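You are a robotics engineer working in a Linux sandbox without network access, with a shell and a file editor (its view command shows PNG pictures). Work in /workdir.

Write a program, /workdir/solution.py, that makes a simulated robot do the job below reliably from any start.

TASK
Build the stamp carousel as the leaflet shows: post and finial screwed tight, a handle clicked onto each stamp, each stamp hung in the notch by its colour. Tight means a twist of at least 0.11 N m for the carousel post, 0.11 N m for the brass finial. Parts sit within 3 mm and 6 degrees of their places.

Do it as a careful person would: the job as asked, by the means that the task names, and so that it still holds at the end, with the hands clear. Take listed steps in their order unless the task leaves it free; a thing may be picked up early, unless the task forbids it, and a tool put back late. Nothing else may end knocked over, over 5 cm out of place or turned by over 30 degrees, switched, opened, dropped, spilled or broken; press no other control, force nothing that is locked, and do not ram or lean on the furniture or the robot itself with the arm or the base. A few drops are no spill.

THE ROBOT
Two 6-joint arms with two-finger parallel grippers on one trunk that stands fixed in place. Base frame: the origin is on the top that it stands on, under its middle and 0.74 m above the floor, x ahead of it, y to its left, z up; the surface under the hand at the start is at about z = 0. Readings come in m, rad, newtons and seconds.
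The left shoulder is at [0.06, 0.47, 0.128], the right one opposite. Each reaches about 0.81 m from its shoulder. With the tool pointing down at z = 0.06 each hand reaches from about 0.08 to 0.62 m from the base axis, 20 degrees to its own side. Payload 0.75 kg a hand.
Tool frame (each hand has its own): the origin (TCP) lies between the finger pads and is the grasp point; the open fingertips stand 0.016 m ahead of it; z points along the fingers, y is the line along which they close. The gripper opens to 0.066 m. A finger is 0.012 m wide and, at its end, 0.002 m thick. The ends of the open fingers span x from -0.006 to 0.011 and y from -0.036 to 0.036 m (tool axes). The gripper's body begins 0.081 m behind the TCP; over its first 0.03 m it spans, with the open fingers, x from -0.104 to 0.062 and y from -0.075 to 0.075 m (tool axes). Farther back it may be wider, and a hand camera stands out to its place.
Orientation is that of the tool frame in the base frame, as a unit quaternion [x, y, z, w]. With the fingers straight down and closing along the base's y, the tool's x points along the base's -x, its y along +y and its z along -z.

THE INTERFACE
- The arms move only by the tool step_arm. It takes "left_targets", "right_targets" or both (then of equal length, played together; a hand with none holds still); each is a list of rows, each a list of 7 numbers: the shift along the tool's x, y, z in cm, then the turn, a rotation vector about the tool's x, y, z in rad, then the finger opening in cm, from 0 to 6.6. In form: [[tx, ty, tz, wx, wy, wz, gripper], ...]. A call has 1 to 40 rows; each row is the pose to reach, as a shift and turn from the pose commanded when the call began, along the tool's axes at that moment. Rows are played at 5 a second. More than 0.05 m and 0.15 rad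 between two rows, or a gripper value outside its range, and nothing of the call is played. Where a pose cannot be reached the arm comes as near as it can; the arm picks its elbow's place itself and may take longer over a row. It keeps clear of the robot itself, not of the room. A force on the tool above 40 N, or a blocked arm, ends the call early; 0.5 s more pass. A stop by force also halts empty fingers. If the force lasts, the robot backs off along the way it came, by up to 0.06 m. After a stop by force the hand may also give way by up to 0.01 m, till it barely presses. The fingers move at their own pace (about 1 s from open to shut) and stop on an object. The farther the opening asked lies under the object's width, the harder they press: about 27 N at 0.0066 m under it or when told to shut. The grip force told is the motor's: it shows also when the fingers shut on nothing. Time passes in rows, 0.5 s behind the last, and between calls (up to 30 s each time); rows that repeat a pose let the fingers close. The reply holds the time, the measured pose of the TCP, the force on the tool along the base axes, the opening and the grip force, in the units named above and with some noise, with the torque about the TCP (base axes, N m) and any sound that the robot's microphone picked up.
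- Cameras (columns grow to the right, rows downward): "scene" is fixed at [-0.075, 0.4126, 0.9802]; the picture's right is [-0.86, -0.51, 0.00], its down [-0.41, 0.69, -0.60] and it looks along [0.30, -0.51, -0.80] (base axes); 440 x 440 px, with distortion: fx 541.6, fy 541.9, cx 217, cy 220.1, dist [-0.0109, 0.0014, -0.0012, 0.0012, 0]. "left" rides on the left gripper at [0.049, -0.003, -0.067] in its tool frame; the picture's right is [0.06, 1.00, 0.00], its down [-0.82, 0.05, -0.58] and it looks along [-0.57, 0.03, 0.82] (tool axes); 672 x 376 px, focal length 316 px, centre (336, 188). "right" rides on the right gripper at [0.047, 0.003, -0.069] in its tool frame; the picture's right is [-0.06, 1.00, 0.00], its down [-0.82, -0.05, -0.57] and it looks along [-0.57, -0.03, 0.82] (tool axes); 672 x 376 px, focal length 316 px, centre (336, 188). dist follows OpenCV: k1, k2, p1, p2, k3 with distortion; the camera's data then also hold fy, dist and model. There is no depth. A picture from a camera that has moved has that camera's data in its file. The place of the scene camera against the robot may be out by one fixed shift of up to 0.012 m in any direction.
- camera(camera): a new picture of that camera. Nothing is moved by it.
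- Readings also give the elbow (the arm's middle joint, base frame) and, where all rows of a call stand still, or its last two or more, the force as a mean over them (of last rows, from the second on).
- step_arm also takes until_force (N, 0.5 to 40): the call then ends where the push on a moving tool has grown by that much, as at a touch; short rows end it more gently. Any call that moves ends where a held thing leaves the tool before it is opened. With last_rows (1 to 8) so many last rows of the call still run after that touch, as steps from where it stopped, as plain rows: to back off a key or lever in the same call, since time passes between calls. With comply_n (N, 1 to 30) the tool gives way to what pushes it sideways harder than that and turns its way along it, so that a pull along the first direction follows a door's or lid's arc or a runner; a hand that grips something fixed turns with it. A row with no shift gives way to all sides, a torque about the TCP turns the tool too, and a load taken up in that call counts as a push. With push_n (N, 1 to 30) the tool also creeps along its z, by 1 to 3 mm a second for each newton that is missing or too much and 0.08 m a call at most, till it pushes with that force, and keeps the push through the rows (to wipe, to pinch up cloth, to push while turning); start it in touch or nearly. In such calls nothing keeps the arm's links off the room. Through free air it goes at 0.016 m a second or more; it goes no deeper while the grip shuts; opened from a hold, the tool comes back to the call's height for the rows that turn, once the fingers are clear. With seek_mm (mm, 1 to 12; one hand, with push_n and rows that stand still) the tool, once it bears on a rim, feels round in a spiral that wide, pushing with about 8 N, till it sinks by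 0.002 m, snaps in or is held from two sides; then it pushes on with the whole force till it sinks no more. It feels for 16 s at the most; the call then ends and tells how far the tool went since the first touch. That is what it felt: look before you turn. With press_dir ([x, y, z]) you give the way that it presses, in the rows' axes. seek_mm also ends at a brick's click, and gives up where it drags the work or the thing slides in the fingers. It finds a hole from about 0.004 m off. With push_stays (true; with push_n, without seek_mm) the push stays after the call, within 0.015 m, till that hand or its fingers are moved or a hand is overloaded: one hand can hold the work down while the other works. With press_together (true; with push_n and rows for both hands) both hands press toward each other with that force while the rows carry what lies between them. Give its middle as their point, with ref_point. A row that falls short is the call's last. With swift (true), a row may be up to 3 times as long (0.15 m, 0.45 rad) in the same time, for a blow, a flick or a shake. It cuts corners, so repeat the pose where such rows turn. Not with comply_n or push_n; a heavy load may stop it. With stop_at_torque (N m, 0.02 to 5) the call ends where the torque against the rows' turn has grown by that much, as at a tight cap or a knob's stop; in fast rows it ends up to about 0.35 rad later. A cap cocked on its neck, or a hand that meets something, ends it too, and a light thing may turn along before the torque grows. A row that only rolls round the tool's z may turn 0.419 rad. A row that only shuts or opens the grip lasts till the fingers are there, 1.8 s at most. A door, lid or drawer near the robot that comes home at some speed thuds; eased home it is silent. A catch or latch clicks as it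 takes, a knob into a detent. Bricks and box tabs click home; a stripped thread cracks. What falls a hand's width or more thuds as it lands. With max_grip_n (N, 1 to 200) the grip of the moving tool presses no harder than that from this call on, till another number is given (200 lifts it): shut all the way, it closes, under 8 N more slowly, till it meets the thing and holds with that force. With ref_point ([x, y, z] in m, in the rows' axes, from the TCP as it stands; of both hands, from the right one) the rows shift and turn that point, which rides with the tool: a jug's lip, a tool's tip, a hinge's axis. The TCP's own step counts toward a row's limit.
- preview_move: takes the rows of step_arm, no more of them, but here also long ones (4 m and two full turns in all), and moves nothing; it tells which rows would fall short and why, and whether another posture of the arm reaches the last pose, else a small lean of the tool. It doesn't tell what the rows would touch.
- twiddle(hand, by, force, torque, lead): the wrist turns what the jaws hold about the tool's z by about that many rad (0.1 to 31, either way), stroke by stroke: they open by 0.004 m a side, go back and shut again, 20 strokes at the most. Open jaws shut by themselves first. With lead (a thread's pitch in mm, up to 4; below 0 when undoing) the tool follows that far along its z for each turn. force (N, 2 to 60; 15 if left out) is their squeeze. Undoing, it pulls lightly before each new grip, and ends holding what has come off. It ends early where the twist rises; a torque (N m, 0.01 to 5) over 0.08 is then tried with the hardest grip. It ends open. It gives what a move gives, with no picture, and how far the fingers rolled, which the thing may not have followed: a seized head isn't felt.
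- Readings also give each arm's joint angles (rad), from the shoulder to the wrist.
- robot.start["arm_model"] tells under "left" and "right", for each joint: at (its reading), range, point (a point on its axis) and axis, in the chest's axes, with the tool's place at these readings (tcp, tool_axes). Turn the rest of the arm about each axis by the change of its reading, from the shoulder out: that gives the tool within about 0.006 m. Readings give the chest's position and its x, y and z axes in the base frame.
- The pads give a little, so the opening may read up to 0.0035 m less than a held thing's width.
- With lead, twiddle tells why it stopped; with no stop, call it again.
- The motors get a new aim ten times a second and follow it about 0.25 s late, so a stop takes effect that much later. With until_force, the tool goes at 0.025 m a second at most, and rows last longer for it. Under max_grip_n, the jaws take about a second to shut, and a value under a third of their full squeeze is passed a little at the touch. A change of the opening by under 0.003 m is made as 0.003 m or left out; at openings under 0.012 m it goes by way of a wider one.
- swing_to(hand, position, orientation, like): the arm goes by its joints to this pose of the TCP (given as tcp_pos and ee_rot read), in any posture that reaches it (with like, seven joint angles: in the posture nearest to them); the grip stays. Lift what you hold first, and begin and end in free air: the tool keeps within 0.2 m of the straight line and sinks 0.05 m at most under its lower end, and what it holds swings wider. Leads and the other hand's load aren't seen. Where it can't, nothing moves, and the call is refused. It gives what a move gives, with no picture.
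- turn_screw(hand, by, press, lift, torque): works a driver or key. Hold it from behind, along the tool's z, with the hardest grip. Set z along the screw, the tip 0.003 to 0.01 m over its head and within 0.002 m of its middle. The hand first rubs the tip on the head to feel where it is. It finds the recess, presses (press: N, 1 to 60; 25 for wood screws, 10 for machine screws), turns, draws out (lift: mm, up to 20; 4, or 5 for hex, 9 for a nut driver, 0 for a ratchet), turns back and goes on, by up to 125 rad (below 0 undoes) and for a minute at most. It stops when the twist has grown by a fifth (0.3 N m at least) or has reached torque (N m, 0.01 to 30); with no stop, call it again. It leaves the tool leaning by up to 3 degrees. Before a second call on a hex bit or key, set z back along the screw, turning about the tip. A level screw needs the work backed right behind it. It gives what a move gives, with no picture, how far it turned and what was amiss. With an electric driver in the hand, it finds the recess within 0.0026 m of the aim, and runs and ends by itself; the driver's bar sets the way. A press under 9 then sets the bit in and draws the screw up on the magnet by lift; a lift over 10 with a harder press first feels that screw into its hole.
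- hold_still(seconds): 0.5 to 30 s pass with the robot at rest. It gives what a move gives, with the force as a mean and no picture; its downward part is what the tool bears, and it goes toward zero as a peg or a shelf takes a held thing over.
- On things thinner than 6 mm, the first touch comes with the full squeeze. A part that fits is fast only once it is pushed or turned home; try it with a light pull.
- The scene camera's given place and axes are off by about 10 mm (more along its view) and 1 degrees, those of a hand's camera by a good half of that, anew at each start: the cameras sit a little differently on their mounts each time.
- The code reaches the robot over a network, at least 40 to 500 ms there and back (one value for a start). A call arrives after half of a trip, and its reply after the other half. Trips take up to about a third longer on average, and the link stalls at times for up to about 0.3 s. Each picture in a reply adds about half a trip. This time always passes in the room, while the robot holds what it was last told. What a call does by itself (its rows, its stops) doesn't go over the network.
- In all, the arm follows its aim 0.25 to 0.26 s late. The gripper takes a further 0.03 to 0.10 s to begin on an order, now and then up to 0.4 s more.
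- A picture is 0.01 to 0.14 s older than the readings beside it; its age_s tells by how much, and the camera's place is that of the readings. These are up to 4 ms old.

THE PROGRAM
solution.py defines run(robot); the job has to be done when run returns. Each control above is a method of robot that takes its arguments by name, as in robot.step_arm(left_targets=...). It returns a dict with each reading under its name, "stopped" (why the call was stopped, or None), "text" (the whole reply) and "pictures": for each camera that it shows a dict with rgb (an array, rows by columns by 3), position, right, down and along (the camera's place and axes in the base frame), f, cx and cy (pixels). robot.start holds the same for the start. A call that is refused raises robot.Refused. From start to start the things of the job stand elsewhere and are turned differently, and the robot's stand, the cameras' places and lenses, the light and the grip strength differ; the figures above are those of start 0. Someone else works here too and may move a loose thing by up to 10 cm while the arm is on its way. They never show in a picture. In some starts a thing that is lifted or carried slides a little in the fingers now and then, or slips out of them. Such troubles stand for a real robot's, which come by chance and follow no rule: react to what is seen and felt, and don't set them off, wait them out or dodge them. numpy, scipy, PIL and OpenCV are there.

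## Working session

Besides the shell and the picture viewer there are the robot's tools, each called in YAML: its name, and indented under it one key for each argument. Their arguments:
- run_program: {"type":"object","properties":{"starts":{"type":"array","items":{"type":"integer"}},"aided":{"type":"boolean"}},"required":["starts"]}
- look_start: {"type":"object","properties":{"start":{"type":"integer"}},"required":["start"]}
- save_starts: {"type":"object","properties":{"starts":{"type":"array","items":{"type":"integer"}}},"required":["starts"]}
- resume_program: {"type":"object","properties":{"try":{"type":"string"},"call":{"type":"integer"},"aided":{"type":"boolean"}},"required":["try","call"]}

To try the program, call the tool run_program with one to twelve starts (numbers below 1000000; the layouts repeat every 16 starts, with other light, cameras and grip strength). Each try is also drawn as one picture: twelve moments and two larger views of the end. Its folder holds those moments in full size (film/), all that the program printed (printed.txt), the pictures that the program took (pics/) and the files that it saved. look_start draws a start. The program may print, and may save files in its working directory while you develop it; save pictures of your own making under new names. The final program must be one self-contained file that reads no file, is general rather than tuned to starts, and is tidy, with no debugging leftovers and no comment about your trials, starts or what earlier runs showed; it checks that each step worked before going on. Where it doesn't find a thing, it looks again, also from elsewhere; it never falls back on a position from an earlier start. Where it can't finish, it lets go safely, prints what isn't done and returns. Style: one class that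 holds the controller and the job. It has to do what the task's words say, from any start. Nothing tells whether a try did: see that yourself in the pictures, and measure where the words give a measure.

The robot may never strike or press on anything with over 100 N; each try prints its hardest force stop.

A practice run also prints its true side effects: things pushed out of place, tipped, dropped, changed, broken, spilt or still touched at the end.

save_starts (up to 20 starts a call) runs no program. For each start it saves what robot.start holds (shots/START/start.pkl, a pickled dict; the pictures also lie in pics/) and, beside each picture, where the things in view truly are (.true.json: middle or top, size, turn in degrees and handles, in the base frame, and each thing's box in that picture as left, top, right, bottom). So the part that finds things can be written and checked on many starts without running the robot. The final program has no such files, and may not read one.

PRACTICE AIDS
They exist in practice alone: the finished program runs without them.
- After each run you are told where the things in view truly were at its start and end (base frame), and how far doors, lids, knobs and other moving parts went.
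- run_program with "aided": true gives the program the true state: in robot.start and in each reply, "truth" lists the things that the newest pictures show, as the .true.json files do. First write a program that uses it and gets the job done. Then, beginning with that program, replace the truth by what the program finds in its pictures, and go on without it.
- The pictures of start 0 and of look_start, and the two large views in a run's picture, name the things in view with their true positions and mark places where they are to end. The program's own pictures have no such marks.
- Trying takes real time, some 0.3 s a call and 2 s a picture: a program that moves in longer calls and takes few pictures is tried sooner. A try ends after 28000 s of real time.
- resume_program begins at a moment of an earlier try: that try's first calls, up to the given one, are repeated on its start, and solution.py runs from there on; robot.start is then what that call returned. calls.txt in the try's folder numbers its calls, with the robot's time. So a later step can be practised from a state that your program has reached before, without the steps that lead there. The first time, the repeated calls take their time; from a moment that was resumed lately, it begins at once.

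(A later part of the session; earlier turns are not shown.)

```bash
cd /workdir; cat src/c_parts.py src/d_vision.py
```

```text
# --------------------------------------------------------------------------------------------------------------- the parts

# Hue in degrees, chroma and brightness of each material, as: none below, full from, full up to, none above.
PAINT = {'red': ((-10, -3, 13, 19), (.12, .3, 9, 9), (40, 80, 999, 999)),
         'yellow': ((46, 52, 64, 74), (.16, .4, 9, 9), (70, 140, 999, 999)),
         'green': ((85, 105, 145, 160), (.25, .4, 9, 9), (25, 50, 999, 999)),
         'blue': ((190, 203, 232, 245), (.12, .3, 9, 9), (30, 60, 999, 999)),
         'purple': ((-105, -92, -55, -42), (.1, .28, 9, 9), (30, 60, 999, 999)),
         'pink': ((-62, -45, 12, 26), (.0, .06, .75, .95), (30, 60, 999, 999)),
         'brass': ((32, 39, 57, 66), (.45, .8, 9, 9), (20, 40, 999, 999)),
         'beech': ((29, 36, 58, 66), (.14, .26, .95, 1.2), (60, 110, 999, 999)),
         'walnut': ((10, 17, 29, 35), (.18, .36, 1.2, 1.5), (12, 25, 180, 230)),
         'black': ((-120, -100, 70, 95), (-1, 0, .32, .45), (-1, 0, 115, 210)),
         'mat': ((62, 78, 165, 185), (.03, .07, .33, .42), (30, 55, 999, 999))}
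COLOURS = ('red', 'yellow', 'green', 'blue', 'purple', 'pink')    # the leaflet's order, anticlockwise round the wheel
BOARD_TOP, BLOCK_TOP = .010, .0197


def part(paint, profile, solids, core, rests, grasp, width, righting=0):
    """Lengths in mm, angles in degrees.
    profile: radius and height of its outline; solids: radius, bottom and top of the cylinders that stand for it;
    core: radius and height of its thickest piece; rests: height of the core and tilt in the ways that it may come to rest;
    grasp: the height at which it is taken from above, from the side, and where on the pads (x, and back from the tips);
    width: least and most opening when held; righting: the tilt from which it safely falls onto its base."""
    solids = mm(solids, 3)
    ring = np.array([level(a) for a in np.arange(6) * np.pi / 3])
    cuts = [(r, z) for r, low, high in solids if r > .004 for z in np.linspace(low, high, int((high - low) / .016) + 3)[1:-1]]
    rims = [r * level(a) + UP * z for r, low, high in solids for z in (low, high) for a in np.linspace(0, 6.28, 4 + int(r / .004))[1:]]
    return Record(paint=paint, profile=mm(profile, 2), solids=solids, core=mm(core), grasp=mm(grasp), width=mm(width),
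                  rests=[(z / 1000, np.radians(tilt)) for z, tilt in rests], righting=np.radians(righting), rims=np.array(rims),
                  inside=np.concatenate([ring * r * .7 + UP * z for r, z in cuts]),
                  outside=np.concatenate([ring * (r * 1.15 + .005) + UP * z for r, z in cuts]))


PARTS = {
    'foot': part('black', [0, 0, 60, 0, 60, 6, 58, 7.5, 15.5, 15, 12, 26, 4, 26, 4, 37, 3, 38, 0, 38],
                 [60, 0, 8, 38, 8, 13, 14, 13, 26, 4, 26, 38], (45, 9), [(9, 0)], (22, 22, 3, 5), (20, 30)),
    'post': part('brass', [0, 0, 12, 0, 12, 14, 9, 14, 9, 66, 13, 66, 13, 70, 5, 70, 5, 93, 4, 94, 3, 94, 3, 105, 2, 106, 0, 106],
                 [12, 0, 14, 9, 14, 66, 13, 66, 70, 4.5, 70, 106], (11, 50), [(50, 0), (12.5, 89)], (51, 42, 1, 6), (13, 25)),
    'wheel': part('beech', [0, 0, 75.3, 0, 75.3, 8, 15, 8, 15, 24, 0, 24],
                  [75, 0, 8, 15, 8, 24], (55, 6), [(6, 0)], (17, 17, 2.5, 6), (25, 31)),
    'finial': part('brass', [0, 0, 12.4, 0, 12.4, 11.5, 10.8, 18, 6.7, 23, 1.5, 27, 0, 27],
                   [12.4, 0, 18, 7, 18, 27], (12.4, 11), [(11, 0), (12.4, 90)], (9, 8, 1.5, 5.5), (20, 26), 25),
    'handle': part('walnut', [0, 0, 10, 0, 10, 11, 4.5, 16, 4.5, 35.2, 11.8, 35.2, 12.5, 39.6, 12.5, 46.8, 10.1, 52, 4.3, 56, 0, 56],
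                   [10, 0, 13, 4.5, 13, 35, 12.5, 35, 54], (12.5, 44),
                   [(44, 0), (54, 0), (63.7, 0), (12.5, 86), (22.5, 86), (12.5, 100), (22.5, 72)], (43.2, 43.2, 3, 6.5), (20, 26)),
    **{colour: part(colour, [0, 0, 16.7, 0, 16.7, 2, 18, 2, 18, 19, 17, 19.7, 0, 19.7], [18, 0, 19.7, 3.5, 19.7, 29], (18, 12),
                    [(12, 0), (22, 0), (18, 90)], (11.5, 11, 3, 7), (31, 37), 30) for colour in COLOURS}}


def ramp(x, knots):
    return np.clip(np.minimum((x - knots[0]) / (knots[1] - knots[0]), (knots[3] - x) / (knots[3] - knots[2] + 1e-6)), 0, 1)


def shades(rgb):
    """Hue in degrees, chroma and brightness."""
    logs = np.log(rgb.astype(np.float32) + 6)
    x, y = logs[..., 0] - (logs[..., 1] + logs[..., 2]) / 2, (logs[..., 1] - logs[..., 2]) * .866
    return np.degrees(np.arctan2(y, x)), np.hypot(x, y), np.maximum(np.maximum(rgb[..., 0], rgb[..., 1]), rgb[..., 2]).astype(np.float32)


def likeness(paint, rgb):
    """How well these pixels fit a material, from 0 to 1."""
    hues, chromas, values = PAINT[paint]
    hue, chroma, value = shades(rgb)
    middle = (hues[1] + hues[2]) / 2
    by_hue = ramp((hue - middle + 180) % 360 - 180 + middle, hues)
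    if paint == 'black':
        by_hue = np.maximum(by_hue, np.clip(2 - chroma / .06, 0, 1))
    return by_hue * ramp(chroma, chromas) * ramp(value, values)


def solids_of(things):
    """Rows of base point, axis, radius and length."""
    rows = [(*(thing.o + thing.a * low), *thing.a, r, high - low) for thing in things for r, low, high in PARTS[thing.kind].solids]
    return np.array(rows).reshape(-1, 8)


def core_of(thing):
    return thing.o + thing.a * PARTS[thing.kind].core[1]


def upright(thing):
    return thing.a[2] > .97


def solid_distance(points, solids):
    """The distance of each point from the nearest of these cylinders."""
    if not len(solids):
        return np.full(len(points), 1.)
    base, axis, radius, length = solids[:, :3], solids[:, 3:6], solids[:, 6], solids[:, 7]
    along = points @ axis.T - (base * axis).sum(1)
    squared = (points ** 2).sum(1)[:, None] - 2 * points @ base.T + (base ** 2).sum(1)
    out, over = np.sqrt(np.maximum(squared - along ** 2, 0)) - radius, abs(along - length / 2) - length / 2
    return np.where((out > 0) & (over > 0), np.hypot(out, over), np.maximum(out, over)).min(1)


def box_distance(points, box):
    excess = abs((points - box.centre) @ box.axes) - box.half
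    return norm(np.maximum(excess, 0)) + np.minimum(excess.max(1), 0)


def hidden(points, eye, solids, margin=.001):
    """Whether one of these cylinders stands between each point and the eye."""
    base, axis, radius, length = solids[:, :3], solids[:, 3:6], solids[:, 6] + margin, solids[:, 7]
    sight = eye - points
    along, rate = points @ axis.T - (base * axis).sum(1), sight @ axis.T + 1e-12
    a = (sight ** 2).sum(1)[:, None] - rate ** 2 + 1e-12
    b = (points * sight).sum(1)[:, None] - sight @ base.T - along * rate
    c = (points ** 2).sum(1)[:, None] - 2 * points @ base.T + (base ** 2).sum(1) - along ** 2 - radius ** 2
    root = np.sqrt(np.maximum(b * b - a * c, 0))
    bottom, top = -along / rate, (length - along) / rate
    enter = np.maximum(np.maximum((-b - root) / a, np.minimum(bottom, top)), .02)
    return (enter < np.minimum(np.minimum((-b + root) / a, np.maximum(bottom, top)), 1)).any(1)


# ------------------------------------------------------------------------------------------------------------ the pictures

# One finger in the tool's axes, y counted from its pad: the corners that bound what it hides, and three of its sharp edges.
FINGER_HULL = mm([7, 0, 16, 0, 0, 16, 8.6, 2.2, 14.5, 15.5, 18, -20.7, 22, 24, -27, 28, 32, -50, 0, 45, -52, -29, 7, -55, -20, 5, -34], 3)
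FINGER_EDGES = [(mm([15.41, 17.93, -20.7]), mm([8.56, 2.16, 14.24]), 20), (mm([7.04, -.07, 15.56]), mm([.53, -.13, 15.5]), 5),
                (mm([-2.43, .1, 13.11]), mm([-19.86, 4.99, -34.27]), 20)]
# How far the calibration may be from nought: joint offsets, the camera's shift and turn, and the joints' give under weight.
CAL_SPREAD = np.r_[np.radians([1.2, 1.2, 1.2, 2, 2, 2]), mm([7, 7, 7]), np.radians([.6, .6, .6, .1, .2, .4])]
AREA = np.array([[-.02, -.62], [.70, .36]])    # where the job's things are looked for


def project(view, points):
    local = (points - view.eye) @ view.R
    return local[..., :2] / np.maximum(local[..., 2:], 1e-3) * view.f + view.centre


def sight(view, pixels):
    return np.c_[(pixels - view.centre) / view.f, np.ones(len(pixels))] @ view.R.T


def sample(image, pixels, border=cv2.BORDER_REPLICATE):
    flat = pixels.reshape(-1, 2)
    padded = np.zeros((len(flat) // 256 + 1, 256, 2), np.float32)
    padded.reshape(-1, 2)[:len(flat)] = np.clip(flat, -9999, 9999)
    values = cv2.remap(image, padded, None, cv2.INTER_LINEAR, borderMode=border)
    return values.reshape(-1, *image.shape[2:])[:len(flat)].reshape(pixels.shape[:-1] + image.shape[2:])


def in_view(view, pixels):
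    return sample(view.free, pixels, cv2.BORDER_CONSTANT) > 250


def mount(arm):
    """The camera's place and axes in the tool's frame."""
    return arm.camera[0] + arm.cal[6:9], rotation(arm.cal[9:12]) @ arm.camera[1]


def place_camera(view):
    view.chain = forward(view.arm, view.q + bend(view.arm, view.load))
    shift, turn = mount(view.arm)
    view.eye, view.R = view.chain.p + view.chain.R @ shift, view.chain.R @ turn


def mask_fingers(view):
    free = np.full(view.image.shape[:2], 255, np.uint8)
    for side in (1, -1):
        corners = (FINGER_HULL + [0, view.width / 2, 0]) * [1, side, 1]
        hull = cv2.convexHull(project(view, view.chain.p + corners @ view.chain.R.T).astype(np.int32))
        cv2.fillConvexPoly(free, hull, 0)
    view.free = cv2.erode(free, np.ones((7, 7), np.uint8), borderValue=0)


def outline(profile, origin, axis, eye, step):
    """Points on the visible outline of a turned body, about step apart, with their outward normals."""
    r, z = profile.T
    height = (eye - origin) @ axis
    toward = eye - origin - height * axis
    distance = norm(toward) + 1e-9
    frame = np.array([toward / distance, cross(axis, toward / distance), axis])
    dr, dz = np.diff(r), np.diff(z)
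    length = np.hypot(dr, dz)
    out, up = dz / length, -dr / length
    limit = np.arccos(np.clip((out * r[:-1] - up * (height - z[:-1])) / (np.maximum(out, 1e-9) * distance), -1, 1))
    rows = []
    for i in range(len(length)):
        if 0 < limit[i] < np.pi:
            count = max(1, round(length[i] / step))
            rows += [(i + (k + .5) / count, limit[i], 0) for k in range(count)]
        if i and dr[i - 1] * dz[i] > dz[i - 1] * dr[i]:
            count = round(abs(limit[i] - limit[i - 1]) * r[i] / step)
            rows += [(i, limit[i - 1] + (limit[i] - limit[i - 1]) * (k + .5) / count, 1) for k in range(count)]
    rows = np.array(rows).reshape(-1, 3)
    index, angle, on_rim = np.r_[rows, rows * [1, -1, 1]].T
    i, c, s, knots = index.astype(int), np.cos(angle), np.sin(angle), np.arange(len(r))
    points = np.c_[c * np.interp(index, knots, r), s * np.interp(index, knots, r), np.interp(index, knots, z)]
    rays = unit([distance, 0, height] - points)
    normals = np.c_[out[i] * c, out[i] * s, up[i]]
    rim = unit(cross(rays, np.c_[-s, c, 0 * c]))
    rim *= np.sign((rim * (normals + np.c_[out[i - 1] * c, out[i - 1] * s, up[i - 1]])).sum(1))[:, None]
    normals = np.where(on_rim[:, None] > 0, rim, normals)
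    probes = (points + normals * .0003)[:, None] + rays[:, None] * np.geomspace(.002, np.hypot(z[-1], 2 * r.max()), 18)[:, None]
    seen = ~(np.hypot(probes[..., 0], probes[..., 1]) < np.interp(probes[..., 2], z, r, left=-1, right=-1)).any(1)
    return origin + points[seen] @ frame, normals[seen] @ frame


def edges(view, pixels, normals, paint, reach):
    """The offset along each normal at which the material ends, the edge's contrast, and the likeness just inside it."""
    steps = np.arange(-reach - 3, reach + 3.1, .5)
    line = pixels[:, None] + normals[:, None] * steps[:, None]
    aside = (normals[:, ::-1] * [.9, -.9])[:, None]
    rgb = sample(view.image, np.array([line - aside, line, line + aside])).astype(np.float32).mean(0)
    like, tone = likeness(paint, rgb), np.sqrt(rgb)
    jump = tone[:, 3:-9] - tone[:, 9:-3]
    contrast = norm(jump - .5 * jump.mean(-1, keepdims=True))
    inner, outer = (like[:, :-12] + like[:, 2:-10]) / 2, (like[:, 10:-2] + like[:, 12:]) / 2
    merit = np.sqrt(contrast) * (.3 + inner) * (1.3 - outer) * np.exp(-.5 * (steps[6:-6] / (reach + 1)) ** 2)
    rows, best = np.arange(len(pixels)), merit.argmax(1)
    window = rgb[rows[:, None], best[:, None] + np.arange(13)]
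    levels = (window * unit(window[:, :3].mean(1) - window[:, -3:].mean(1))[:, None]).sum(2)
    slope = levels[:, :-2] - levels[:, 2:]
    slope = np.maximum(slope - .4 * slope.max(1, keepdims=True), 0) + 1e-6
    return steps[6:-6][best] + slope @ np.arange(-2.5, 2.6, .5) / slope.sum(1), contrast[rows, best], inner[rows, best]


def edge_slopes(view, points, normals, pivot):
    """How each point moves along its normal in the picture as its body shifts and turns about the pivot."""
    local = (points - view.eye) @ view.R
    gradient = np.c_[normals, -(normals * local[:, :2]).sum(1) / local[:, 2]] * (view.f / local[:, 2:]) @ view.R.T
    return np.c_[gradient, cross(points - pivot, gradient)]


def trace(view, kind, origin, axis, reach, solids):
    """Holds a part's outline against a picture. None if too little of it shows."""
    centre = origin + axis * PARTS[kind].core[1]
    depth = (centre - view.eye) @ view.R[:, 2]
    if depth < .05 or norm(centre - view.eye) > .55 or (abs(project(view, centre) - view.centre) > view.centre + 120).any():
        return None
    step = max(3 * depth / view.f, PARTS[kind].core[0] / 14)
    points, normals = outline(PARTS[kind].profile, origin, axis, view.eye, step)
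    pixels = project(view, points)
    shown = in_view(view, pixels) & ~hidden(points, view.eye, solids)
    if shown.sum() < max(10, .2 * len(shown)):
        return None
    points, pixels, normals = points[shown], pixels[shown], unit((normals[shown] @ view.R)[:, :2])
    offsets, contrast, inner = edges(view, pixels, normals, PARTS[kind].paint, reach)
    slopes = edge_slopes(view, points, normals, centre)
    trust = ramp(contrast, (.15, .5, 99, 99)) * (.3 + .7 * inner)
    sharp = ramp(contrast, (.2, .6, 99, 99)) * ramp(abs(offsets), (-1, 0, 1, 2.2))
    return Record(slopes=slopes, offsets=offsets, trust=trust, shown=shown.mean(), size=PARTS[kind].core[0] / depth * view.f,
                  score=sharp.mean() * (.4 + .6 * ramp(inner.mean(), (.1, .6, 9, 9))))


def normal_equations(slopes, offsets, trust, scale):
    weights = trust / (1 + (offsets / scale) ** 2)
    return slopes.T @ (slopes * weights[:, None]), slopes.T @ (offsets * weights)


def fit(views, kind, origin, axis, spread, solids, reaches=(6, 4, 2, 2)):
    """Fits a part to its outline in these pictures. spread: how far it may shift along, and turn about, the base's axes."""
    core = PARTS[kind].core[1]
    prior = np.diag(np.asarray(spread, float) ** -2) if np.ndim(spread) == 1 else np.linalg.inv(spread)
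    moved, traces = np.zeros(6), []
    for reach in reaches:
        traces = [t for t in (trace(view, kind, origin, axis, reach, solids) for view in views) if t]
        if not traces:
            return None
        slopes, offsets, trust = (np.concatenate([getattr(t, name) for t in traces]) for name in ('slopes', 'offsets', 'trust'))
        step = np.zeros(6)
        for scale in (.6 * reach, .35 * reach, .25 * reach):
            matrix, pull = normal_equations(slopes, offsets - slopes @ step, trust * .3, scale)
            step += np.linalg.solve(matrix + prior, pull - prior @ (moved + step))
        centre, axis, moved = origin + axis * core + step[:3], rotation(step[3:]) @ axis, moved + step
        origin = centre - axis * core
    weights = [t.shown * t.size for t in traces]
    return Record(kind=kind, o=origin, a=axis, information=matrix, pull=prior @ moved, moved=moved, size=traces[0].size,
                  score=np.average([t.score for t in traces], weights=weights), shown=sum(t.shown for t in traces))


def guesses(views, kind, rests, count):
    """Poses at which the colours in these pictures suggest such a part, the likeliest first."""
    model = PARTS[kind]
    maps, centres, axes = [], [], []
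    for view in views:
        free = (view.free[::2, ::2] > 0).astype(np.float32)
        like = likeness(model.paint, cv2.GaussianBlur(view.image, (3, 3), 0)[::2, ::2]) * free
        maps.append(np.dstack([like, free]))
        blurred = cv2.GaussianBlur(like, (0, 0), .25 * model.core[0] * view.f / max(1.15 * view.eye[2], .1))
        rows, columns = np.nonzero((blurred == cv2.dilate(blurred, np.ones((7, 7)))) & (blurred > .25))
        best = np.argsort(-blurred[rows, columns])[:30]
        for ray in sight(view, 2. * np.c_[columns[best], rows[best]]):
            for height, tilt in rests:
                centre = view.eye + ray * (height - view.eye[2]) / min(ray[2], -1e-3)
                if norm(centre - view.eye) < .5 and (centre[:2] > AREA[0]).all() and (centre[:2] < AREA[1]).all():
                    for yaw in np.arange(16 if tilt else 1) * np.pi / 8:
                        centres.append(centre)
                        axes.append(level(yaw) * np.sin(tilt) + UP * np.cos(tilt))

    def merit(centres, axes):
        side = unit(cross(axes + [1e-3, 0, 0], UP))
        frames, origins, shares = np.stack([side, cross(axes, side), axes], 1), centres - axes * model.core[1], []
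        for probes in (model.inside, model.outside):
            points, sums = origins[:, None] + probes @ frames, np.zeros((len(origins), 2))
            for view, colours in zip(views, maps):
                near = (norm(centres - view.eye) < .5) & (abs(project(view, centres) - view.centre) < view.centre + 30).all(1)
                sums[near] += sample(colours, project(view, points[near]) / 2, cv2.BORDER_CONSTANT).mean(1)
            shares.append(sums[:, 0] / (sums[:, 1] + .1 * np.sqrt(len(views))))
        return shares[0] - .6 * shares[1]

    if not centres:
        return []
    centres, axes = np.array(centres), np.array(axes)
    order = np.argsort(-merit(centres, axes))
    cells = np.c_[centres[order] / model.core[0], axes[order] * 1.5].round()
    order = order[np.sort(np.unique(cells, axis=0, return_index=True)[1])[:count]]
    centres, axes, rows = centres[order], axes[order], np.arange(len(order))
    for step in max(model.profile[-1, 1], 2 * model.core[0]) * np.array([.2, .12, .07, .035]):
        trials = centres[:, None] + step * np.array([0 * UP] + [level(a + step * 999) for a in np.arange(8) * np.pi / 4])
        merits = merit(trials.reshape(-1, 3), axes.repeat(9, 0)).reshape(-1, 9)
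        centres, best = trials[rows, merits.argmax(1)], merits.max(1)
    return [Record(kind=kind, o=centres[i] - axes[i] * model.core[1], a=axes[i]) for i in np.argsort(-best) if best[i] > .12]


def deepest_shade(views, block):
    """The chroma of the most colourful patches of a block, which tells red from pink however the light bleaches their tops."""
    first, second = across(block.a)
    rim = np.array([.016 * (np.cos(a) * first + np.sin(a) * second) + z * block.a for a in np.arange(24) * np.pi / 12 for z in (.006, .013)])
    pixels = [project(view, block.o + rim) for view in views]
    hue, chroma, _ = shades(np.concatenate([sample(view.image, p)[in_view(view, p)] for view, p in zip(views, pixels)]))
    return np.percentile(np.r_[chroma[abs(hue + 10) < 26], 0], 90)


def overlap(first, second):
    """Whether two parts would claim the same room."""
    inner = first.o + np.outer(np.linspace(.15, .85, 5) * PARTS[first.kind].profile[-1, 1], first.a)
    return solid_distance(inner, solids_of([second])).min() < .002
```

```bash
cd /workdir; cat src/e_world.py src/f_class.py src/g_see.py
```

```text
# ---------------------------------------------------------------------------------------------------------------- the room

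LEAFLET_LEAN = np.radians(30)
BOARD_HALF = mm([80, 57.5, 5])
BOARD_PEGS = mm([(x, y, 5) for x in (-55, 0, 55) for y in (-30, 30)])
CLUTTER_TOP = .03
CELL = .003
CELLS = np.stack(np.meshgrid(np.arange(*AREA[:, 0], CELL), np.arange(*AREA[:, 1], CELL), 0.), -1)[:, :, 0]


def cell_of(points):
    return (points[..., :2] - AREA[0]) / CELL


# Cylinders that stand for the trunk and the arms' bases.
ROBOT = np.array([(0, 0, 0, *UP, .06, .6)] + [(.06, y, 0, *UP, r, h) for y in (-.47, .47) for r, h in ((.115, .03), (.07, .19))])
# Cuts through a finger: z, least and most x, inner and outer y from the pad, and the room to be left round it.
FINGER_CUTS = mm([16, 0, 7, 0, 2, 0, 10, -3, 9, 0, 4.5, 0, 3, -6, 10.5, 1, 8, 0, -5, -9, 12, 1.5, 11, .5, -13, -12, 14, 2, 15, 1,
                  -21, -15, 15.5, 3, 18, 1.5, -33, -20, 19, 4, 23, 2, -45, -25, 23, 5, 27, 3, -58, -29, 26, 5, 29, 4], 6)
# Balls that fill the rest of the hand: rail, camera, bracket and wrist.
HAND_BALLS = mm([(x, y, z, 14) for x, z in ((-13, -82), (13, -82), (-23, -98), (23, -98)) for y in range(-66, 67, 22)]
                + [(x, y, z, 14) for x, z in ((36, -70), (52, -68), (53, -88)) for y in (-9, 9)]
                + [(x, y, z, 18) for x in (-54, -80, -106) for y in (-14, 14) for z in (-106, -126)]
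                + [(0, 0, z, 42) for z in range(-120, -221, -25)])


def hand_balls(opening):
    fingers = [(x, side * (opening / 2 + y), z, room) for z, low, high, inner, outer, room in FINGER_CUTS
               for side in (1, -1) for x, y in ((low, inner), (high, inner), (low, outer), ((low + high) / 2, outer), (high, outer))]
    return np.r_[fingers, HAND_BALLS]


def grip_pose(kind, origin, axis, turn, lean):
    """The tool's pose on a part: turned about the part's axis, and leaning from that axis about the line of the pads."""
    closing = np.array([np.cos(turn), np.sin(turn)]) @ across(axis)
    R = np.array([cross(axis, closing), closing, -axis]).T @ rot_y(lean)
    top, side, x, back = PARTS[kind].grasp
    return origin + axis * (top if abs(lean) < .3 else side) - R @ [x if abs(lean) < .3 else .003, 0, .016 - back], R


def strain(q, R):
    """How awkward and inexact a posture is."""
    return 5 * max(0, .75 - q[2]) + 6 * max(0, .7 - q[4]) + 3 * max(0, q[2] - 2.4) + .15 * q[3] ** 2 + 1.2 * (1 + R[2, 2])


class Trouble(Exception):
    """A step did not go as planned and has to be tried again."""


class Carousel:
    """The controller and the job."""

    def __init__(self, robot):
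        self.robot = robot
        self.left, self.right = self.arms = [self.new_arm(hand, index) for index, hand in enumerate(('left', 'right'))]
        self.read(robot.start)
        for arm in self.arms:
            arm.aim = arm.q + slack(arm, arm.q)[0]
        self.views, self.things, self.spots = [], [], []

    def new_arm(self, hand, index):
        start = self.robot.start
        model, picture = start['arm_model'][hand], start['pictures'][hand]
        (p, R), (eye, axes) = tool_pose(start, hand), camera_pose(picture)
        return Record(name=hand, index=index, shoulder=np.add(model['point'][1], start['chest position']),
                      signs=np.array([-1, 1, 1, -1, 1, -1] if hand == 'left' else [1] * 6),
                      limits=np.array(model['range'])[JOINTS] * [[1], [1], [1], [.7], [1], [1]] + [.04, -.04],
                      camera=(R.T @ (eye - p), R.T @ axes), cal=np.zeros(15), cal_prior=(np.zeros(15), np.diag(CAL_SPREAD ** -2)),
                      side=np.zeros(6), opening=OPEN, held=None)

    def read(self, reply):
        self.reply = reply
        for arm in self.arms:
            arm.q = np.array(reply[arm.name + '_joint angles'])[JOINTS] * arm.signs
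            chain = forward(arm, arm.q)
            jacobian = cross(chain.axes, chain.p - chain.points).T
            miss = tool_pose(reply, arm.name)[0] - chain.p
            arm.q = arm.q + np.clip(jacobian.T @ np.linalg.solve(jacobian @ jacobian.T + .01 * np.eye(3), miss), -5e-4, 5e-4)
            arm.width = reply[arm.name + '_grip_width']

    # ---- seeing

    def snap(self, arm):
        picture = self.robot.camera(camera=arm.name)['pictures'][arm.name]
        view = Record(arm=arm, q=arm.q, load=weight(forward(arm, arm.q)), width=arm.width, image=np.ascontiguousarray(picture['rgb']),
                      f=picture['f'], centre=np.array([picture['cx'], picture['cy']]) - .5, sightings={})
        place_camera(view)
        mask_fingers(view)
        return view

    def fit_fingers(self, arm, views):
        """Tells how the camera sits on its mount from where the open fingers show in its pictures."""
        backdrop = np.sort([view.image for view in views], axis=0)[-2]
        gradient = [cv2.Sobel(np.sqrt(cv2.GaussianBlur(backdrop[..., 1].astype(np.float32), (0, 0), 3)), -1, *d) for d in ((1, 0), (0, 1))]
        view = Record(image=backdrop, f=views[0].f, centre=views[0].centre)
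        view.eye, view.R = mount(arm)
        points, normals = [], []
        for side in (1, -1):
            for first, last, count in FINGER_EDGES:
                points.append((np.linspace(first, last, count) + [0, views[0].width / 2, 0]) * [1, side, 1])
                along = unit(np.diff(project(view, points[-1][[0, -1]]), axis=0)[0])
                normals += [side * np.array([-along[1], along[0]])] * count
        points, normals = np.concatenate(points), np.array(normals)
        shifts = np.stack(np.meshgrid(*[np.arange(-.02, .0201, .0016)] * 3), -1).reshape(-1, 3)
        pixels = project(view, points - shifts[:, None])
        merit = sum(sample(g, pixels, cv2.BORDER_CONSTANT) * n for g, n in zip(gradient, normals.T)).mean(1)
        arm.cal[6:9] = shifts[merit.argmax()]
        prior = np.diag(CAL_SPREAD[6:12] ** -2)
        for reach in (8, 5, 3, 2, 2):
            view.eye, view.R = mount(arm)
            pixels = project(view, points)
            offsets, contrast, _ = edges(view, pixels, normals, 'black', reach)
            trust = ramp(contrast, (.5, 1.5, 99, 99)) * (abs(pixels - view.centre) < view.centre - 4).all(1)
            matrix, pull = normal_equations(-edge_slopes(view, points, normals, view.eye), offsets, trust, .5 * reach)
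            arm.cal[6:12] += np.linalg.solve(matrix + prior, pull - prior @ arm.cal[6:12])
        mean, information = arm.cal_prior
        mean[6:12] = arm.cal[6:12]
        information[6:12, 6:12] = np.linalg.inv(np.linalg.inv(matrix + prior) + np.diag([.0003] * 3 + [.002] * 3) ** 2)
        for view in views:
            place_camera(view)
            mask_fingers(view)

    def others(self, *things):
        return solids_of([thing for thing in self.things if not any(thing is t for t in things)])

    def put(self, thing, origin, axis=UP):
        """Notes that a thing has come to rest at a new place."""
        thing.o, thing.a = np.array(origin), np.array(axis)
        spread, model = np.array([.03, .03, .004, .15, .15, .15]), PARTS[thing.kind]
        core = core_of(thing)
        supports = (0, BOARD_TOP, BLOCK_TOP) if upright(thing) and thing.kind == 'handle' else (0, BOARD_TOP)
        support = min(supports, key=lambda z: abs(core[2] - z - model.core[int(upright(thing))]))
        height = support + model.core[int(upright(thing))]
        if upright(thing) and abs(core[2] - height) < .005:
            thing.o, thing.a = core * [1, 1, 0] + UP * support, UP
            spread[2:] = .0002, .002, .002, .002
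        elif thing.kind == 'handle' and abs(core[2] - height) < .0035:
            thing.o, spread[2] = thing.o + UP * (height - core[2]), .0005
        thing.spot = Record(index=len(self.spots), core=core_of(thing), a=thing.a, first=(core_of(thing), thing.a), spread=spread)
        self.spots.append(thing.spot)
        if not any(thing is t for t in self.things):
            self.things.append(thing)
        return thing

    def drop(self, thing):
        self.things = [t for t in self.things if t is not thing]

    def note(self, view, thing, found):
        """Keeps a fit, in the camera's axes, as a measurement for the calibration."""
        covariance = np.linalg.inv(found.information + np.diag([400.] * 3 + [4.] * 3))
        offset, ray = covariance @ found.pull, core_of(found) - view.eye
        covariance[:3, :3] += np.eye(3) * (.0016 * norm(ray)) ** 2 + np.outer(ray, ray) * (.7 / found.size) ** 2
        covariance[3:, 3:] += np.eye(3) * .03 ** 2
        to_camera = np.kron(np.eye(2), view.R.T)
        whiten = np.linalg.cholesky(np.linalg.inv(to_camera @ covariance @ to_camera.T)).T
        view.sightings[thing.spot.index] = (ray @ view.R, found.a @ view.R, to_camera @ offset, whiten)

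    def adjust(self, scales=(3,)):
        """Fits the calibration of both arms and the places of all things to every measurement so far."""
        size = 30 + 6 * len(self.spots)
        for scale in scales:
            matrix, pull = np.zeros((size, size)), np.zeros(size)
            for arm in self.arms:
                block = slice(15 * arm.index, 15 * arm.index + 15)
                matrix[block, block], pull[block] = arm.cal_prior[1], arm.cal_prior[1] @ (arm.cal_prior[0] - arm.cal)
            for spot in self.spots:
                block = slice(30 + 6 * spot.index, 36 + 6 * spot.index)
                matrix[block, block] = np.diag(spot.spread ** -2)
                pull[block] = np.r_[spot.first[0] - spot.core, cross(spot.a, spot.first[1])] / spot.spread ** 2
            for view in self.views:
                chain, to_camera = view.chain, np.kron(np.eye(2), view.R.T)
                for index, (core, axis, offset, whiten) in view.sightings.items():
                    spot = self.spots[index]
                    error = whiten @ (np.r_[(spot.core - view.eye) @ view.R - core, cross(axis, spot.a @ view.R)] - offset)
                    joints = np.c_[cross(chain.axes, spot.core - chain.points), chain.axes]
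                    loaded = joints * view.load[:, None]
                    motion = np.r_[joints, np.c_[chain.R.T, np.zeros((3, 3))], np.c_[cross(chain.R.T, spot.core - view.eye), chain.R.T],
                                   [loaded[1], loaded[2], loaded[3] + loaded[4]]]
                    slopes = whiten @ to_camera @ np.c_[-motion.T, np.eye(6)]
                    where = np.r_[15 * view.arm.index + np.arange(15), 30 + 6 * index + np.arange(6)]
                    trust = 1 / (1 + error @ error / scale ** 2)
                    matrix[np.ix_(where, where)] += trust * slopes.T @ slopes
                    pull[where] -= trust * slopes.T @ error
            step = np.linalg.solve(matrix, pull)
            for arm in self.arms:
                arm.cal = arm.cal + step[15 * arm.index:15 * arm.index + 15]
            for spot, change in zip(self.spots, step[30:].reshape(-1, 6)):
                spot.core, spot.a = spot.core + change[:3], rotation(change[3:]) @ spot.a
            for view in self.views:
                place_camera(view)
        for thing in self.things:
            if thing.spot:
                thing.a = thing.spot.a
                thing.o = thing.spot.core - thing.a * PARTS[thing.kind].core[1]

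    def refit(self, view, thing, leeway=.003, reaches=(5, 3, 2)):
        """The thing as this one picture shows it, or None."""
        spread = [leeway, leeway, leeway / 3] + [.01 + leeway * 2 if upright(thing) else .05] * 3
        return fit([view], thing.kind, thing.o, thing.a, spread, self.others(thing), reaches)

    def measure_all(self, views, leeway, reaches):
        for view in views:
            view.sightings = {}
            for thing in self.things:
                found = self.refit(view, thing, leeway, reaches)
                if found and found.score > .55 and found.shown > .4:
                    self.note(view, thing, found)
        self.adjust((12, 6, 3, 3))

    def search(self, kind, views, rests, leeway=.002, tries=10):
        """Parts of this kind that the pictures show and that are not known yet, the surest first."""
        tried, found, solids = [], [], self.others()
        for guess in guesses(views, kind, rests, 5 * tries):
            core = core_of(guess)
            if any(norm(core - c) < .6 * PARTS[kind].core[0] and guess.a @ a > .85 for c, a in tried):
                continue
            if any(overlap(guess, thing) for thing in self.things + [f for f in found if f.score > .75]):
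                continue
            near = sorted((view for view in views if in_view(view, project(view, core))), key=lambda view: norm(view.eye - core))[:6]
            tried.append((core, guess.a))
            reach = round(max(7, PARTS[kind].core[0] * 350))
            spread = [.01, .01, leeway] + [leeway * 5 if upright(guess) else .2] * 3
            result = fit(near, kind, guess.o, guess.a, spread, solids, (reach, reach // 2 + 2, 4, 2, 2))
            if result and result.score > .5 and result.shown > .55 and abs(result.moved[2]) < .003 + 2 * leeway \
                    and abs(result.a[2] - guess.a[2]) < .3:
                result.merit = result.score - .15 / result.shown - .1 * (not upright(result))
                if kind not in ('red', 'pink') or (deepest_shade(near, result) > .8) == (kind == 'red'):
                    found.append(result)
            if len(tried) >= tries:
                break
        kept = []
        for result in sorted(found, key=lambda f: -f.merit):
            if not any(overlap(result, other) or overlap(other, result) for other in kept + self.things):
                kept.append(result)
        return kept

    def calibrate(self, views):
        """The first calibration: parts that exist only once, found in each picture on its own, tie the pictures together."""
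        for arm in self.arms:
            self.fit_fingers(arm, [view for view in views if view.arm is arm])
        for kind in ('foot', 'wheel', 'post') + COLOURS[:5]:
            seen = [(view, found) for view in views
                    for found in self.search(kind, [view], PARTS[kind].rests[:1], .006, 3) if found.score > .6]
            groups = [[(view, other) for view, other in seen if norm(other.o - found.o) < .05] for _, found in seen]
            group = max(groups, key=lambda group: sum(found.score - .55 for _, found in group), default=[])
            if len(group) > 1:
                thing = self.put(Record(kind=kind), np.mean([found.o for _, found in group], axis=0) * [1, 1, 0])
                for view, found in group:
                    self.note(view, thing, found)
        self.views += views
        self.adjust((50, 20, 10, 5, 3))
        self.measure_all(views, .005, (8, 5, 3, 2))

    def find(self, kind, views):
        """Adds the parts of a kind that are still missing, as far as the pictures show them."""
        rests = PARTS[kind].rests
        for rests, least in ((rests, .5),) if kind == 'handle' else ((rests[:1], .7), (rests, .55)):
            wanted = (6 if kind == 'handle' else 1) - sum(thing.kind == kind for thing in self.things)
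            for found in self.search(kind, views, rests, tries=6 + 10 * wanted)[:wanted] if wanted else []:
                if found.score > least:
                    self.put(Record(kind=kind, score=found.score, shown=found.shown), found.o, found.a)

    def take_stock(self, views):
        for _ in range(2):
            for kind in ('foot', 'wheel', 'post') + COLOURS + ('finial', 'handle'):
                self.find(kind, views)
            self.measure_all(views, .003, (6, 3, 2))
```

```bash
cd /workdir; cat src/h_room.py src/i_plan.py; cat d7.py p1.py pp.sh
```

```text
    # ---- the room

    def map_leaflets(self, views):
        """The leaflets lean back in one plane: the one in which their print agrees between the pictures."""
        prints = []
        for view in views:
            grey, free = np.log(view.image[..., 1].astype(np.float32) + 20), (view.free > 0).astype(np.float32)
            fine, coarse = (cv2.GaussianBlur(grey * free, (0, 0), s) / (cv2.GaussianBlur(free, (0, 0), s) + 1e-3) for s in (2, 8))
            prints.append(np.clip(fine - coarse, -.15, .15) * free)

        def axes(yaw):
            return rot_z(yaw) @ rot_y(LEAFLET_LEAN)

        def pixels(view, plane, along, upward):
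            frame = axes(plane[1])
            return project(view, [plane[0], 0, 0] + along[:, None] * frame[:, 1] + upward[:, None, None] * frame[:, 2])

        def agreement(plane):
            grid = np.arange(-.42, .4, .007), np.arange(.01, .25, .007)
            layers = np.array([sample(image, pixels(view, plane, *grid), cv2.BORDER_CONSTANT) for view, image in zip(views, prints)])
            return (layers.sum(0) ** 2 - (layers ** 2).sum(0)).mean()

        plane = max(((d, yaw) for d in np.arange(.42, .66, .007) for yaw in np.arange(-.15, .16, .05)), key=agreement)
        for step in (1, .5, .25):
            plane = max(((plane[0] + d * step * .004, plane[1] + yaw * step * .02) for d in (-1, 0, 1) for yaw in (-1, 0, 1)), key=agreement)
        along, paper, seen = np.arange(-.6, .7, .003), 0, 0
        for view in views:
            where = pixels(view, plane, along, np.arange(.1, .2, .005))
            _, chroma, value = shades(sample(view.image, where))
            shown = in_view(view, where)
            white = (chroma < .27) & (value > 110) & (likeness('mat', sample(view.image, where)) * (chroma > .1) < .5)
            paper, seen = paper + (shown & white).sum(0), seen + shown.sum(0)
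        printed = cv2.morphologyEx((paper >= .5 * seen).astype(np.uint8), cv2.MORPH_CLOSE, np.ones((27, 1))).ravel()
        self.leaflets = []
        for first, last in np.nonzero(np.diff(np.r_[0, printed, 0]))[0].reshape(-1, 2):
            if last - first > 20:
                low, high = along[first] - .003, along[last - 1] + .003
                centre = [plane[0], 0, 0] + axes(plane[1]) @ [.1, (low + high) / 2, .13]
                self.leaflets.append(Record(centre=centre, axes=axes(plane[1]), half=np.array([.1, (high - low) / 2, .18])))

    def plan_view(self, views, height, judge):
        """Each picture's verdict on each cell of the table at this height; not a number where it does not show the cell."""
        cells, solids, layers = CELLS.reshape(-1, 3) + UP * height, self.others(), []
        for view in views:
            pixels, layer = project(view, cells), np.full(len(cells), np.nan, np.float32)
            shown = np.nonzero(in_view(view, pixels) & (norm(cells - view.eye) < .5))[0]
            for chunk in np.array_split(shown, 8):
                chunk = chunk[~hidden(cells[chunk], view.eye, solids, .003)]
                layer[chunk] = judge(sample(view.image, pixels[chunk]))
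            layers.append(layer.reshape(CELLS.shape[:2]))
        return np.array(layers)

    def map_board(self, views):
        layers = self.plan_view(views, BOARD_TOP, lambda rgb: likeness('beech', rgb) - .5)
        wood = (np.nansum(layers, 0) / (np.isfinite(layers).sum(0) + .5)).astype(np.float32)
        wood[CELLS[..., 0] > np.min([box.centre[0] for box in self.leaflets] + [1.]) - .14] = 0
        inner = np.array([(x, y, 0) for x in np.linspace(-1, 1, 21) for y in np.linspace(-1, 1, 15)]) * (BOARD_HALF - .002)
        edge = inner[(abs(inner[:, :2]) > BOARD_HALF[:2] - .003).any(1)]
        outer = edge * (BOARD_HALF + .005) / (BOARD_HALF - .002 + 1e-9)

        def cover(pose):
            inside, rim, outside = (sample(wood, cell_of(points @ rot_z(pose[2]).T + [*pose[:2], 0])).mean() for points in (inner, edge, outer))
            return inside + rim - outside

        middle = CELLS[np.unravel_index(cv2.blur(wood, (33, 33)).argmax(), wood.shape)]
        pose = max((np.array([middle[0] + x, middle[1] + y, yaw]) for x in (-.02, 0, .02) for y in (-.02, 0, .02)
                    for yaw in np.arange(18) * np.pi / 18), key=cover)
        for step in (.008, .008, .004, .004, .002, .002, .001, .001):
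            pose = max((pose + (np.array(move) - 1) * [step, step, step * 10] for move in np.ndindex(3, 3, 3)), key=cover)
        self.boards = [Record(centre=np.array([*pose[:2], BOARD_TOP / 2]), axes=rot_z(pose[2]), half=BOARD_HALF)] if cover(pose) > .3 else []

    def map_clutter(self, views):
        """Whatever else lies on the mat, as each cell's distance from it and from all that has not been seen."""
        def bare(rgb):
            _, chroma, value = shades(rgb)
            return np.maximum(likeness('mat', rgb), (chroma < .25) & (value > 190))

        layers = self.plan_view(views, 0, bare)
        cells, looks = CELLS.reshape(-1, 3), np.isfinite(layers).sum(0)
        known = np.min([solid_distance(cells, solids_of([thing])) for thing in self.things] + [np.ones(len(cells))]
                       + [box_distance(cells, box) - .006 for box in self.boards + self.leaflets], axis=0).reshape(looks.shape) < .012
        taken = ((looks > 0) & (np.nansum(layers > .5, 0) < .2 * looks + .1) & ~known).astype(np.uint8)
        taken = cv2.morphologyEx(taken, cv2.MORPH_OPEN, np.ones((4, 4)))
        unseen = cv2.morphologyEx(((looks == 0) & ~known).astype(np.uint8), cv2.MORPH_OPEN, np.ones((7, 7)))
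        self.clutter, self.unknown = (cv2.distanceTransform(1 - mask, cv2.DIST_L2, 5) * CELL for mask in (taken, taken | unseen))

    def map_room(self, views):
        self.map_leaflets(views)
        self.map_board(views)
        self.map_clutter(views)

    # ---- planning

    def scene(self, *ignored):
        pegs = [(*(board.centre + board.axes @ peg), *UP, .0035, .008) for board in self.boards for peg in BOARD_PEGS]
        return np.r_[self.others(*ignored), ROBOT, np.reshape(pegs, (-1, 8))]

    def gaps(self, scene, chain, balls):
        """The room between the arm and the parts, the table, the leaflets, the board and the clutter."""
        forearm = np.linspace(chain.points[2], chain.points[3], 8)[1:]
        points, radii = np.r_[chain.p + balls[:, :3] @ chain.R.T, forearm], np.r_[balls[:, 3], [.04] * 7]
        low = (points[:, 2] - radii).min()
        tops = np.maximum(scene[:, 2], scene[:, 2] + scene[:, 5] * scene[:, 7]) + scene[:, 6] * np.hypot(scene[:, 3], scene[:, 4])
        found = [solid_distance(points, scene[tops > low - .03]), 1.5 * points[:, 2],
                 np.hypot(sample(self.clutter, cell_of(points)), np.maximum(points[:, 2] - CLUTTER_TOP, 0))]
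        return np.array([(distance - radii).min() for distance in found + [box_distance(points, box) for box in self.leaflets + self.boards]])

    def crowding(self, scene, chain, balls):
        gaps = self.gaps(scene, chain, balls)
        return np.inf if gaps.min() < self.least_gap else 3 * (np.maximum(1 - gaps / .008, 0) ** 2).sum()

    def best_grip(self, arm, thing, lean, scene, turns=24, tilt=0., bound=np.inf):
        """The best way for the hand to sit on a thing with this lean, or None. tilt lets the thing itself lean with the hand."""
        model, options = PARTS[thing.kind], []
        for turn in np.arange(turns) * 2 * np.pi / turns:
            origin, axis = thing.o, thing.a
            if tilt:
                closing = np.array([np.cos(turn), np.sin(turn)]) @ across(axis)
                origin, axis = origin + UP * model.core[0] * np.sin(tilt), rotation(-np.sign(lean) * tilt * closing) @ axis
            p, R = grip_pose(thing.kind, origin, axis, turn, lean) if not tilt else self.tilted_pose(thing, origin, turn, lean, tilt)
            q = inverse(arm, p, R) if R[2, 2] < -.35 and abs(R[2, 1]) < .6 else None
            if q is not None and q[4] > .35 and abs(q[5]) < 2.9 and inverse(arm, p + UP * .03, R) is not None:
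                cost = strain(q, R) + 3 * R[2, 1] ** 2 + .06 * abs(q[5] - arm.q[5])
                options.append(Record(arm=arm, thing=thing, turn=turn, lean=lean, p=p, R=R, q=q, cost=cost, o=origin, a=axis))
        best = None
        for option in sorted(options, key=lambda option: option.cost):
            if option.cost >= bound:
                break
            chain, posture = forward(arm, option.q), option.cost
            for play, price in ((.014, 0), (.007, .7)):
                opening = model.width[1] + play
                cost = posture + price + self.crowding(scene, chain, self.balls(opening)) if posture + price < bound else np.inf
                if cost < bound:
                    best, bound, option.cost, option.opening = option, cost, cost, opening
        return best

    def tilted_pose(self, thing, origin, turn, lean, tilt):
        p, R = grip_pose(thing.kind, origin, thing.a, turn, lean)
        back = rotation(-np.sign(lean) * tilt * R[:, 1])
        return origin + back @ (p - origin), back @ R

    def balls(self, opening, cache={}):
        key = round(opening, 3)
        if key not in cache:
            cache[key] = hand_balls(key)
        return cache[key]

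    def free_spots(self, scene):
        """Places on the mat with room round them, each with a price; those that suit the right arm come first."""
        cells = CELLS[::5, ::5].reshape(-1, 3)
        room = np.min([solid_distance(cells + UP * .005, scene), sample(self.unknown, cell_of(cells))]
                      + [box_distance(cells, box) for box in self.boards + self.leaflets], axis=0)
        from_foot, reach = norm(cells - self.foot.o * [1, 1, 0]), norm(cells[:, :2] - self.right.shoulder[:2])
        price = (3 * np.maximum(1 - room / .06, 0) ** 2 + 25 * np.maximum(reach - .46, 0) + 25 * np.maximum(.24 - reach, 0)
                 + 30 * np.maximum(.17 - from_foot, 0) + 20 * np.maximum(.2 - norm(cells), 0) + 2 * norm(cells - [.28, -.12, 0]))
        chosen = []
        for i in np.argsort(price):
            if room[i] > .028 and from_foot[i] > .125 and reach[i] < .66 and all(norm(cells[i] - cell) > .025 for _, cell in chosen[-200:]):
                chosen.append((price[i], cells[i]))
        return chosen

    def best_place(self, arm, thing, lean, standing, scene, spots):
        """Where and how a thing held with this lean is best set down, standing or lying, for the right arm to go on with it."""
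        model, best, bound = PARTS[thing.kind], None, 14.
        righting = model.righting if thing.block is None else .2
        for price, cell in spots:
            if price >= bound:
                break
            if norm(cell[:2] - arm.shoulder[:2]) > .76:
                continue
            if standing:
                poses = [(cell + UP * (0 if thing.block is None else BLOCK_TOP), UP)]
            else:
                slope = np.radians(96) if thing.block else [tilt for _, tilt in model.rests if tilt][0]
                axes = [level(yaw) * np.sin(slope) + UP * np.cos(slope) for yaw in np.arange(8) * np.pi / 4]
                poses = [(cell + UP * max(model.core[0], .0125) - axis * model.core[1] + axis * [.015, .015, 0], axis) for axis in axes]
            for origin, axis in poses:
                placed = Record(kind=thing.kind, o=origin, a=axis)
                if not standing and solid_distance(np.array([origin]), scene)[0] < .025:
                    continue
                tilt = min(righting, max(0, abs(lean) - .45)) if standing else 0
                grip = self.best_grip(arm, placed, lean, scene, 18 if standing else 2, tilt, bound - price)
                if grip:
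                    leans = (0,) if standing else np.radians([55, -55, 48, -48])
                    grip.cost += price + min((g.cost for g in (self.best_grip(self.right, placed, next_lean, scene, 12 if standing else 2)
                                                               for next_lean in leans) if g), default=6 if standing and arm is self.left else np.inf)
                    if grip.cost < bound:
                        best, bound = grip, grip.cost
        return best

    def best_move(self, things):
        """The cheapest way to take one of these things and set it down where the right arm can go on with it."""
        options, places = [], {}
        for thing in things:
            scene = self.scene(thing, thing.block)
            leans = (0, 15, 28, 40) if upright(thing) else (45, 50, 55, 60, 66, 75, 90, 105, 120)
            for arm in self.arms:
                for lean in {sign * np.radians(lean) for lean in leans for sign in (1, -1)}:
                    grip = self.best_grip(arm, thing, lean, scene, 24 if upright(thing) else 36)
                    if grip:
                        grip.cost += .5 * (arm is self.left)
                        options += [(grip.cost, grip, True)] * (abs(lean) < 1.2) + [(grip.cost + 4, grip, False)] * (not upright(thing))
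        scene = self.scene(*things) if len(things) == 1 else self.scene()
        spots, best, bound = self.free_spots(scene), None, np.inf
        for cost, grip, standing in sorted(options, key=lambda option: option[0]):
            if cost + (spots[0][0] if spots else np.inf) >= bound:
                break
            key = grip.arm.name, grip.lean, standing
            if key not in places:
                places[key] = self.best_place(grip.arm, grip.thing, grip.lean, standing, scene, spots)
            if places[key] and cost + places[key].cost < bound:
                best, bound = (grip, places[key]), cost + places[key].cost
        return best

from dbg import *
import time
def show(g): return f"{g.arm.name[0]} ({g.thing.o[0]:.2f},{g.thing.o[1]:.2f},a{g.thing.a[2]:.1f}) l{np.degrees(g.lean):.0f} c{g.cost:.1f} o{g.opening*1e3:.0f}"
for st in map(int,sys.argv[1:]):
    c,T=restore(f'/tmp/s{st}.pkl'); c.map_room(c.views); c.least_gap=.0015
    print(st,[(round(float(b.centre[1]-b.half[1]),3),round(float(b.centre[1]+b.half[1]),3)) for b in c.leaflets])
    for t in c.things: t.block=None
    K=lambda k:[t for t in c.things if t.kind==k]; c.foot=K('foot')[0]
    def move(things):
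        t0=time.time(); m=c.best_move(things)
        if not m: print('   NO MOVE',[(t.kind,t.o,t.a) for t in things]); return False
        g,p=m; print('   ',g.thing.kind,show(g),'->',show(p),f'{time.time()-t0:.1f}s'); g.thing.o,g.thing.a=p.thing.o,p.thing.a; return True
    for t in list(c.things):
        if (t.kind in COLOURS and norm(t.o-c.foot.o)<.12) or (t.kind=='handle' and norm((core_of(t)-c.foot.o)[:2])<.155): move([t])
    for k,z in(('post',.026),('wheel',.096),('finial',.12)):
        t=K(k)[0]; g=c.best_grip(c.right,t,0,c.scene(t))
        if not g or g.cost>1: print('   ',k,g and show(g))
        t.o=c.foot.o+UP*z
    for col in COLOURS:
        b=K(col)[0]
        for i in range(4):
            g=c.best_grip(c.right,Record(kind='handle',o=b.o+UP*BLOCK_TOP,a=UP),0,c.scene(b))
            if g and g.cost<1.5 or not move([b]): break
        for i in range(4):
            G=[g for g in (c.best_grip(c.right,h,0,c.scene(h)) for h in K('handle') if upright(h)) if g and g.cost<3]
            if G: c.drop(G[0].thing); break
            if not move(K('handle')): break
        c.drop(b)
import build,sys,time,dev,pickle
from sol import *
np.set_printoptions(precision=2,suppress=True,linewidth=200)
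def surveyed(st):
    L=dev.load(f'runs/024_start{st}/log.pkl')
    class R: start=L[0][2]
    c=Carousel(R); V=[]; T={}
    for n,k,r in L:
        if n=='step_arm': c.read(r)
        if n=='camera':
            R.camera=lambda camera:r; V.append(c.snap(getattr(c,k['camera'])))
            for t in r['truth']: T[t['name'],tuple(t['centre'])]=t
    return c,V,list(T.values())
def kind(t): return t['name'].replace(' stamp block','').split()[-1]
def compare(c,T):
    out=[];M=[]
    for t in T:
        k=kind(t)
        if k not in PARTS or 'letter' in t['name']: continue
        h=.0145 if k in COLOURS else PARTS[k].profile[-1,1]/2
        E=[(x.o+x.a*h-t['centre'],x) for x in c.things if x.kind==k]
        if not E: out.append(k+' MISSING'); continue
        e,x=min(E,key=lambda e:norm(e[0])); M.append((e,np.array(t['centre']),x))
    G=[m for m in M if norm(m[0])<.02]; A=lambda p:np.array([[1,0,-p[1],p[0]],[0,1,p[0],p[1]]])
    g=np.linalg.lstsq(np.concatenate([A(m[1]) for m in G]),np.concatenate([m[0][:2] for m in G]),rcond=None)[0]
    for e,p,x in M:
        n=sum(x.spot.index in v.sightings for v in c.views); out.append(f"{x.kind[:3]} {norm(e[:2]-A(p)@g)*1e3:.1f}"+(f"z{e[2]*1e3:+.1f}" if x.kind=='handle' or abs(e[2])>.001 else '')+f"/{n}"+(f"/{x.score:.2f}" if getattr(x,'score',1)<.75 else ''))
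    print('  ',g*1e3,' '.join(out))
if __name__=='__main__':
  for st in map(int,sys.argv[1:]):
    c,V,T=surveyed(st); t0=time.time(); c.calibrate(V); t1=time.time(); c.take_stock(V)
    print(st,round(t1-t0,1),round(time.time()-t1,1),*[(a.cal[6:9]*1e3).round(1) for a in c.arms],*[np.degrees(a.cal[:6]).round(1) for a in c.arms]); compare(c,T)
    for a in c.arms: pass
    pickle.dump(({k:v for k,v in vars(c).items() if k!='robot'},T),open(f'/tmp/s{st}.pkl','wb'))
export OMP_NUM_THREADS=1 OPENBLAS_NUM_THREADS=1; python3 build.py; (python3 $1 0 1 2 3 4 5 > /tmp/a.txt 2>&1 & sleep .5; python3 $1 6 7 8 9 10 11 > /tmp/b.txt 2>&1; wait); cat /tmp/a.txt /tmp/b.txt
```

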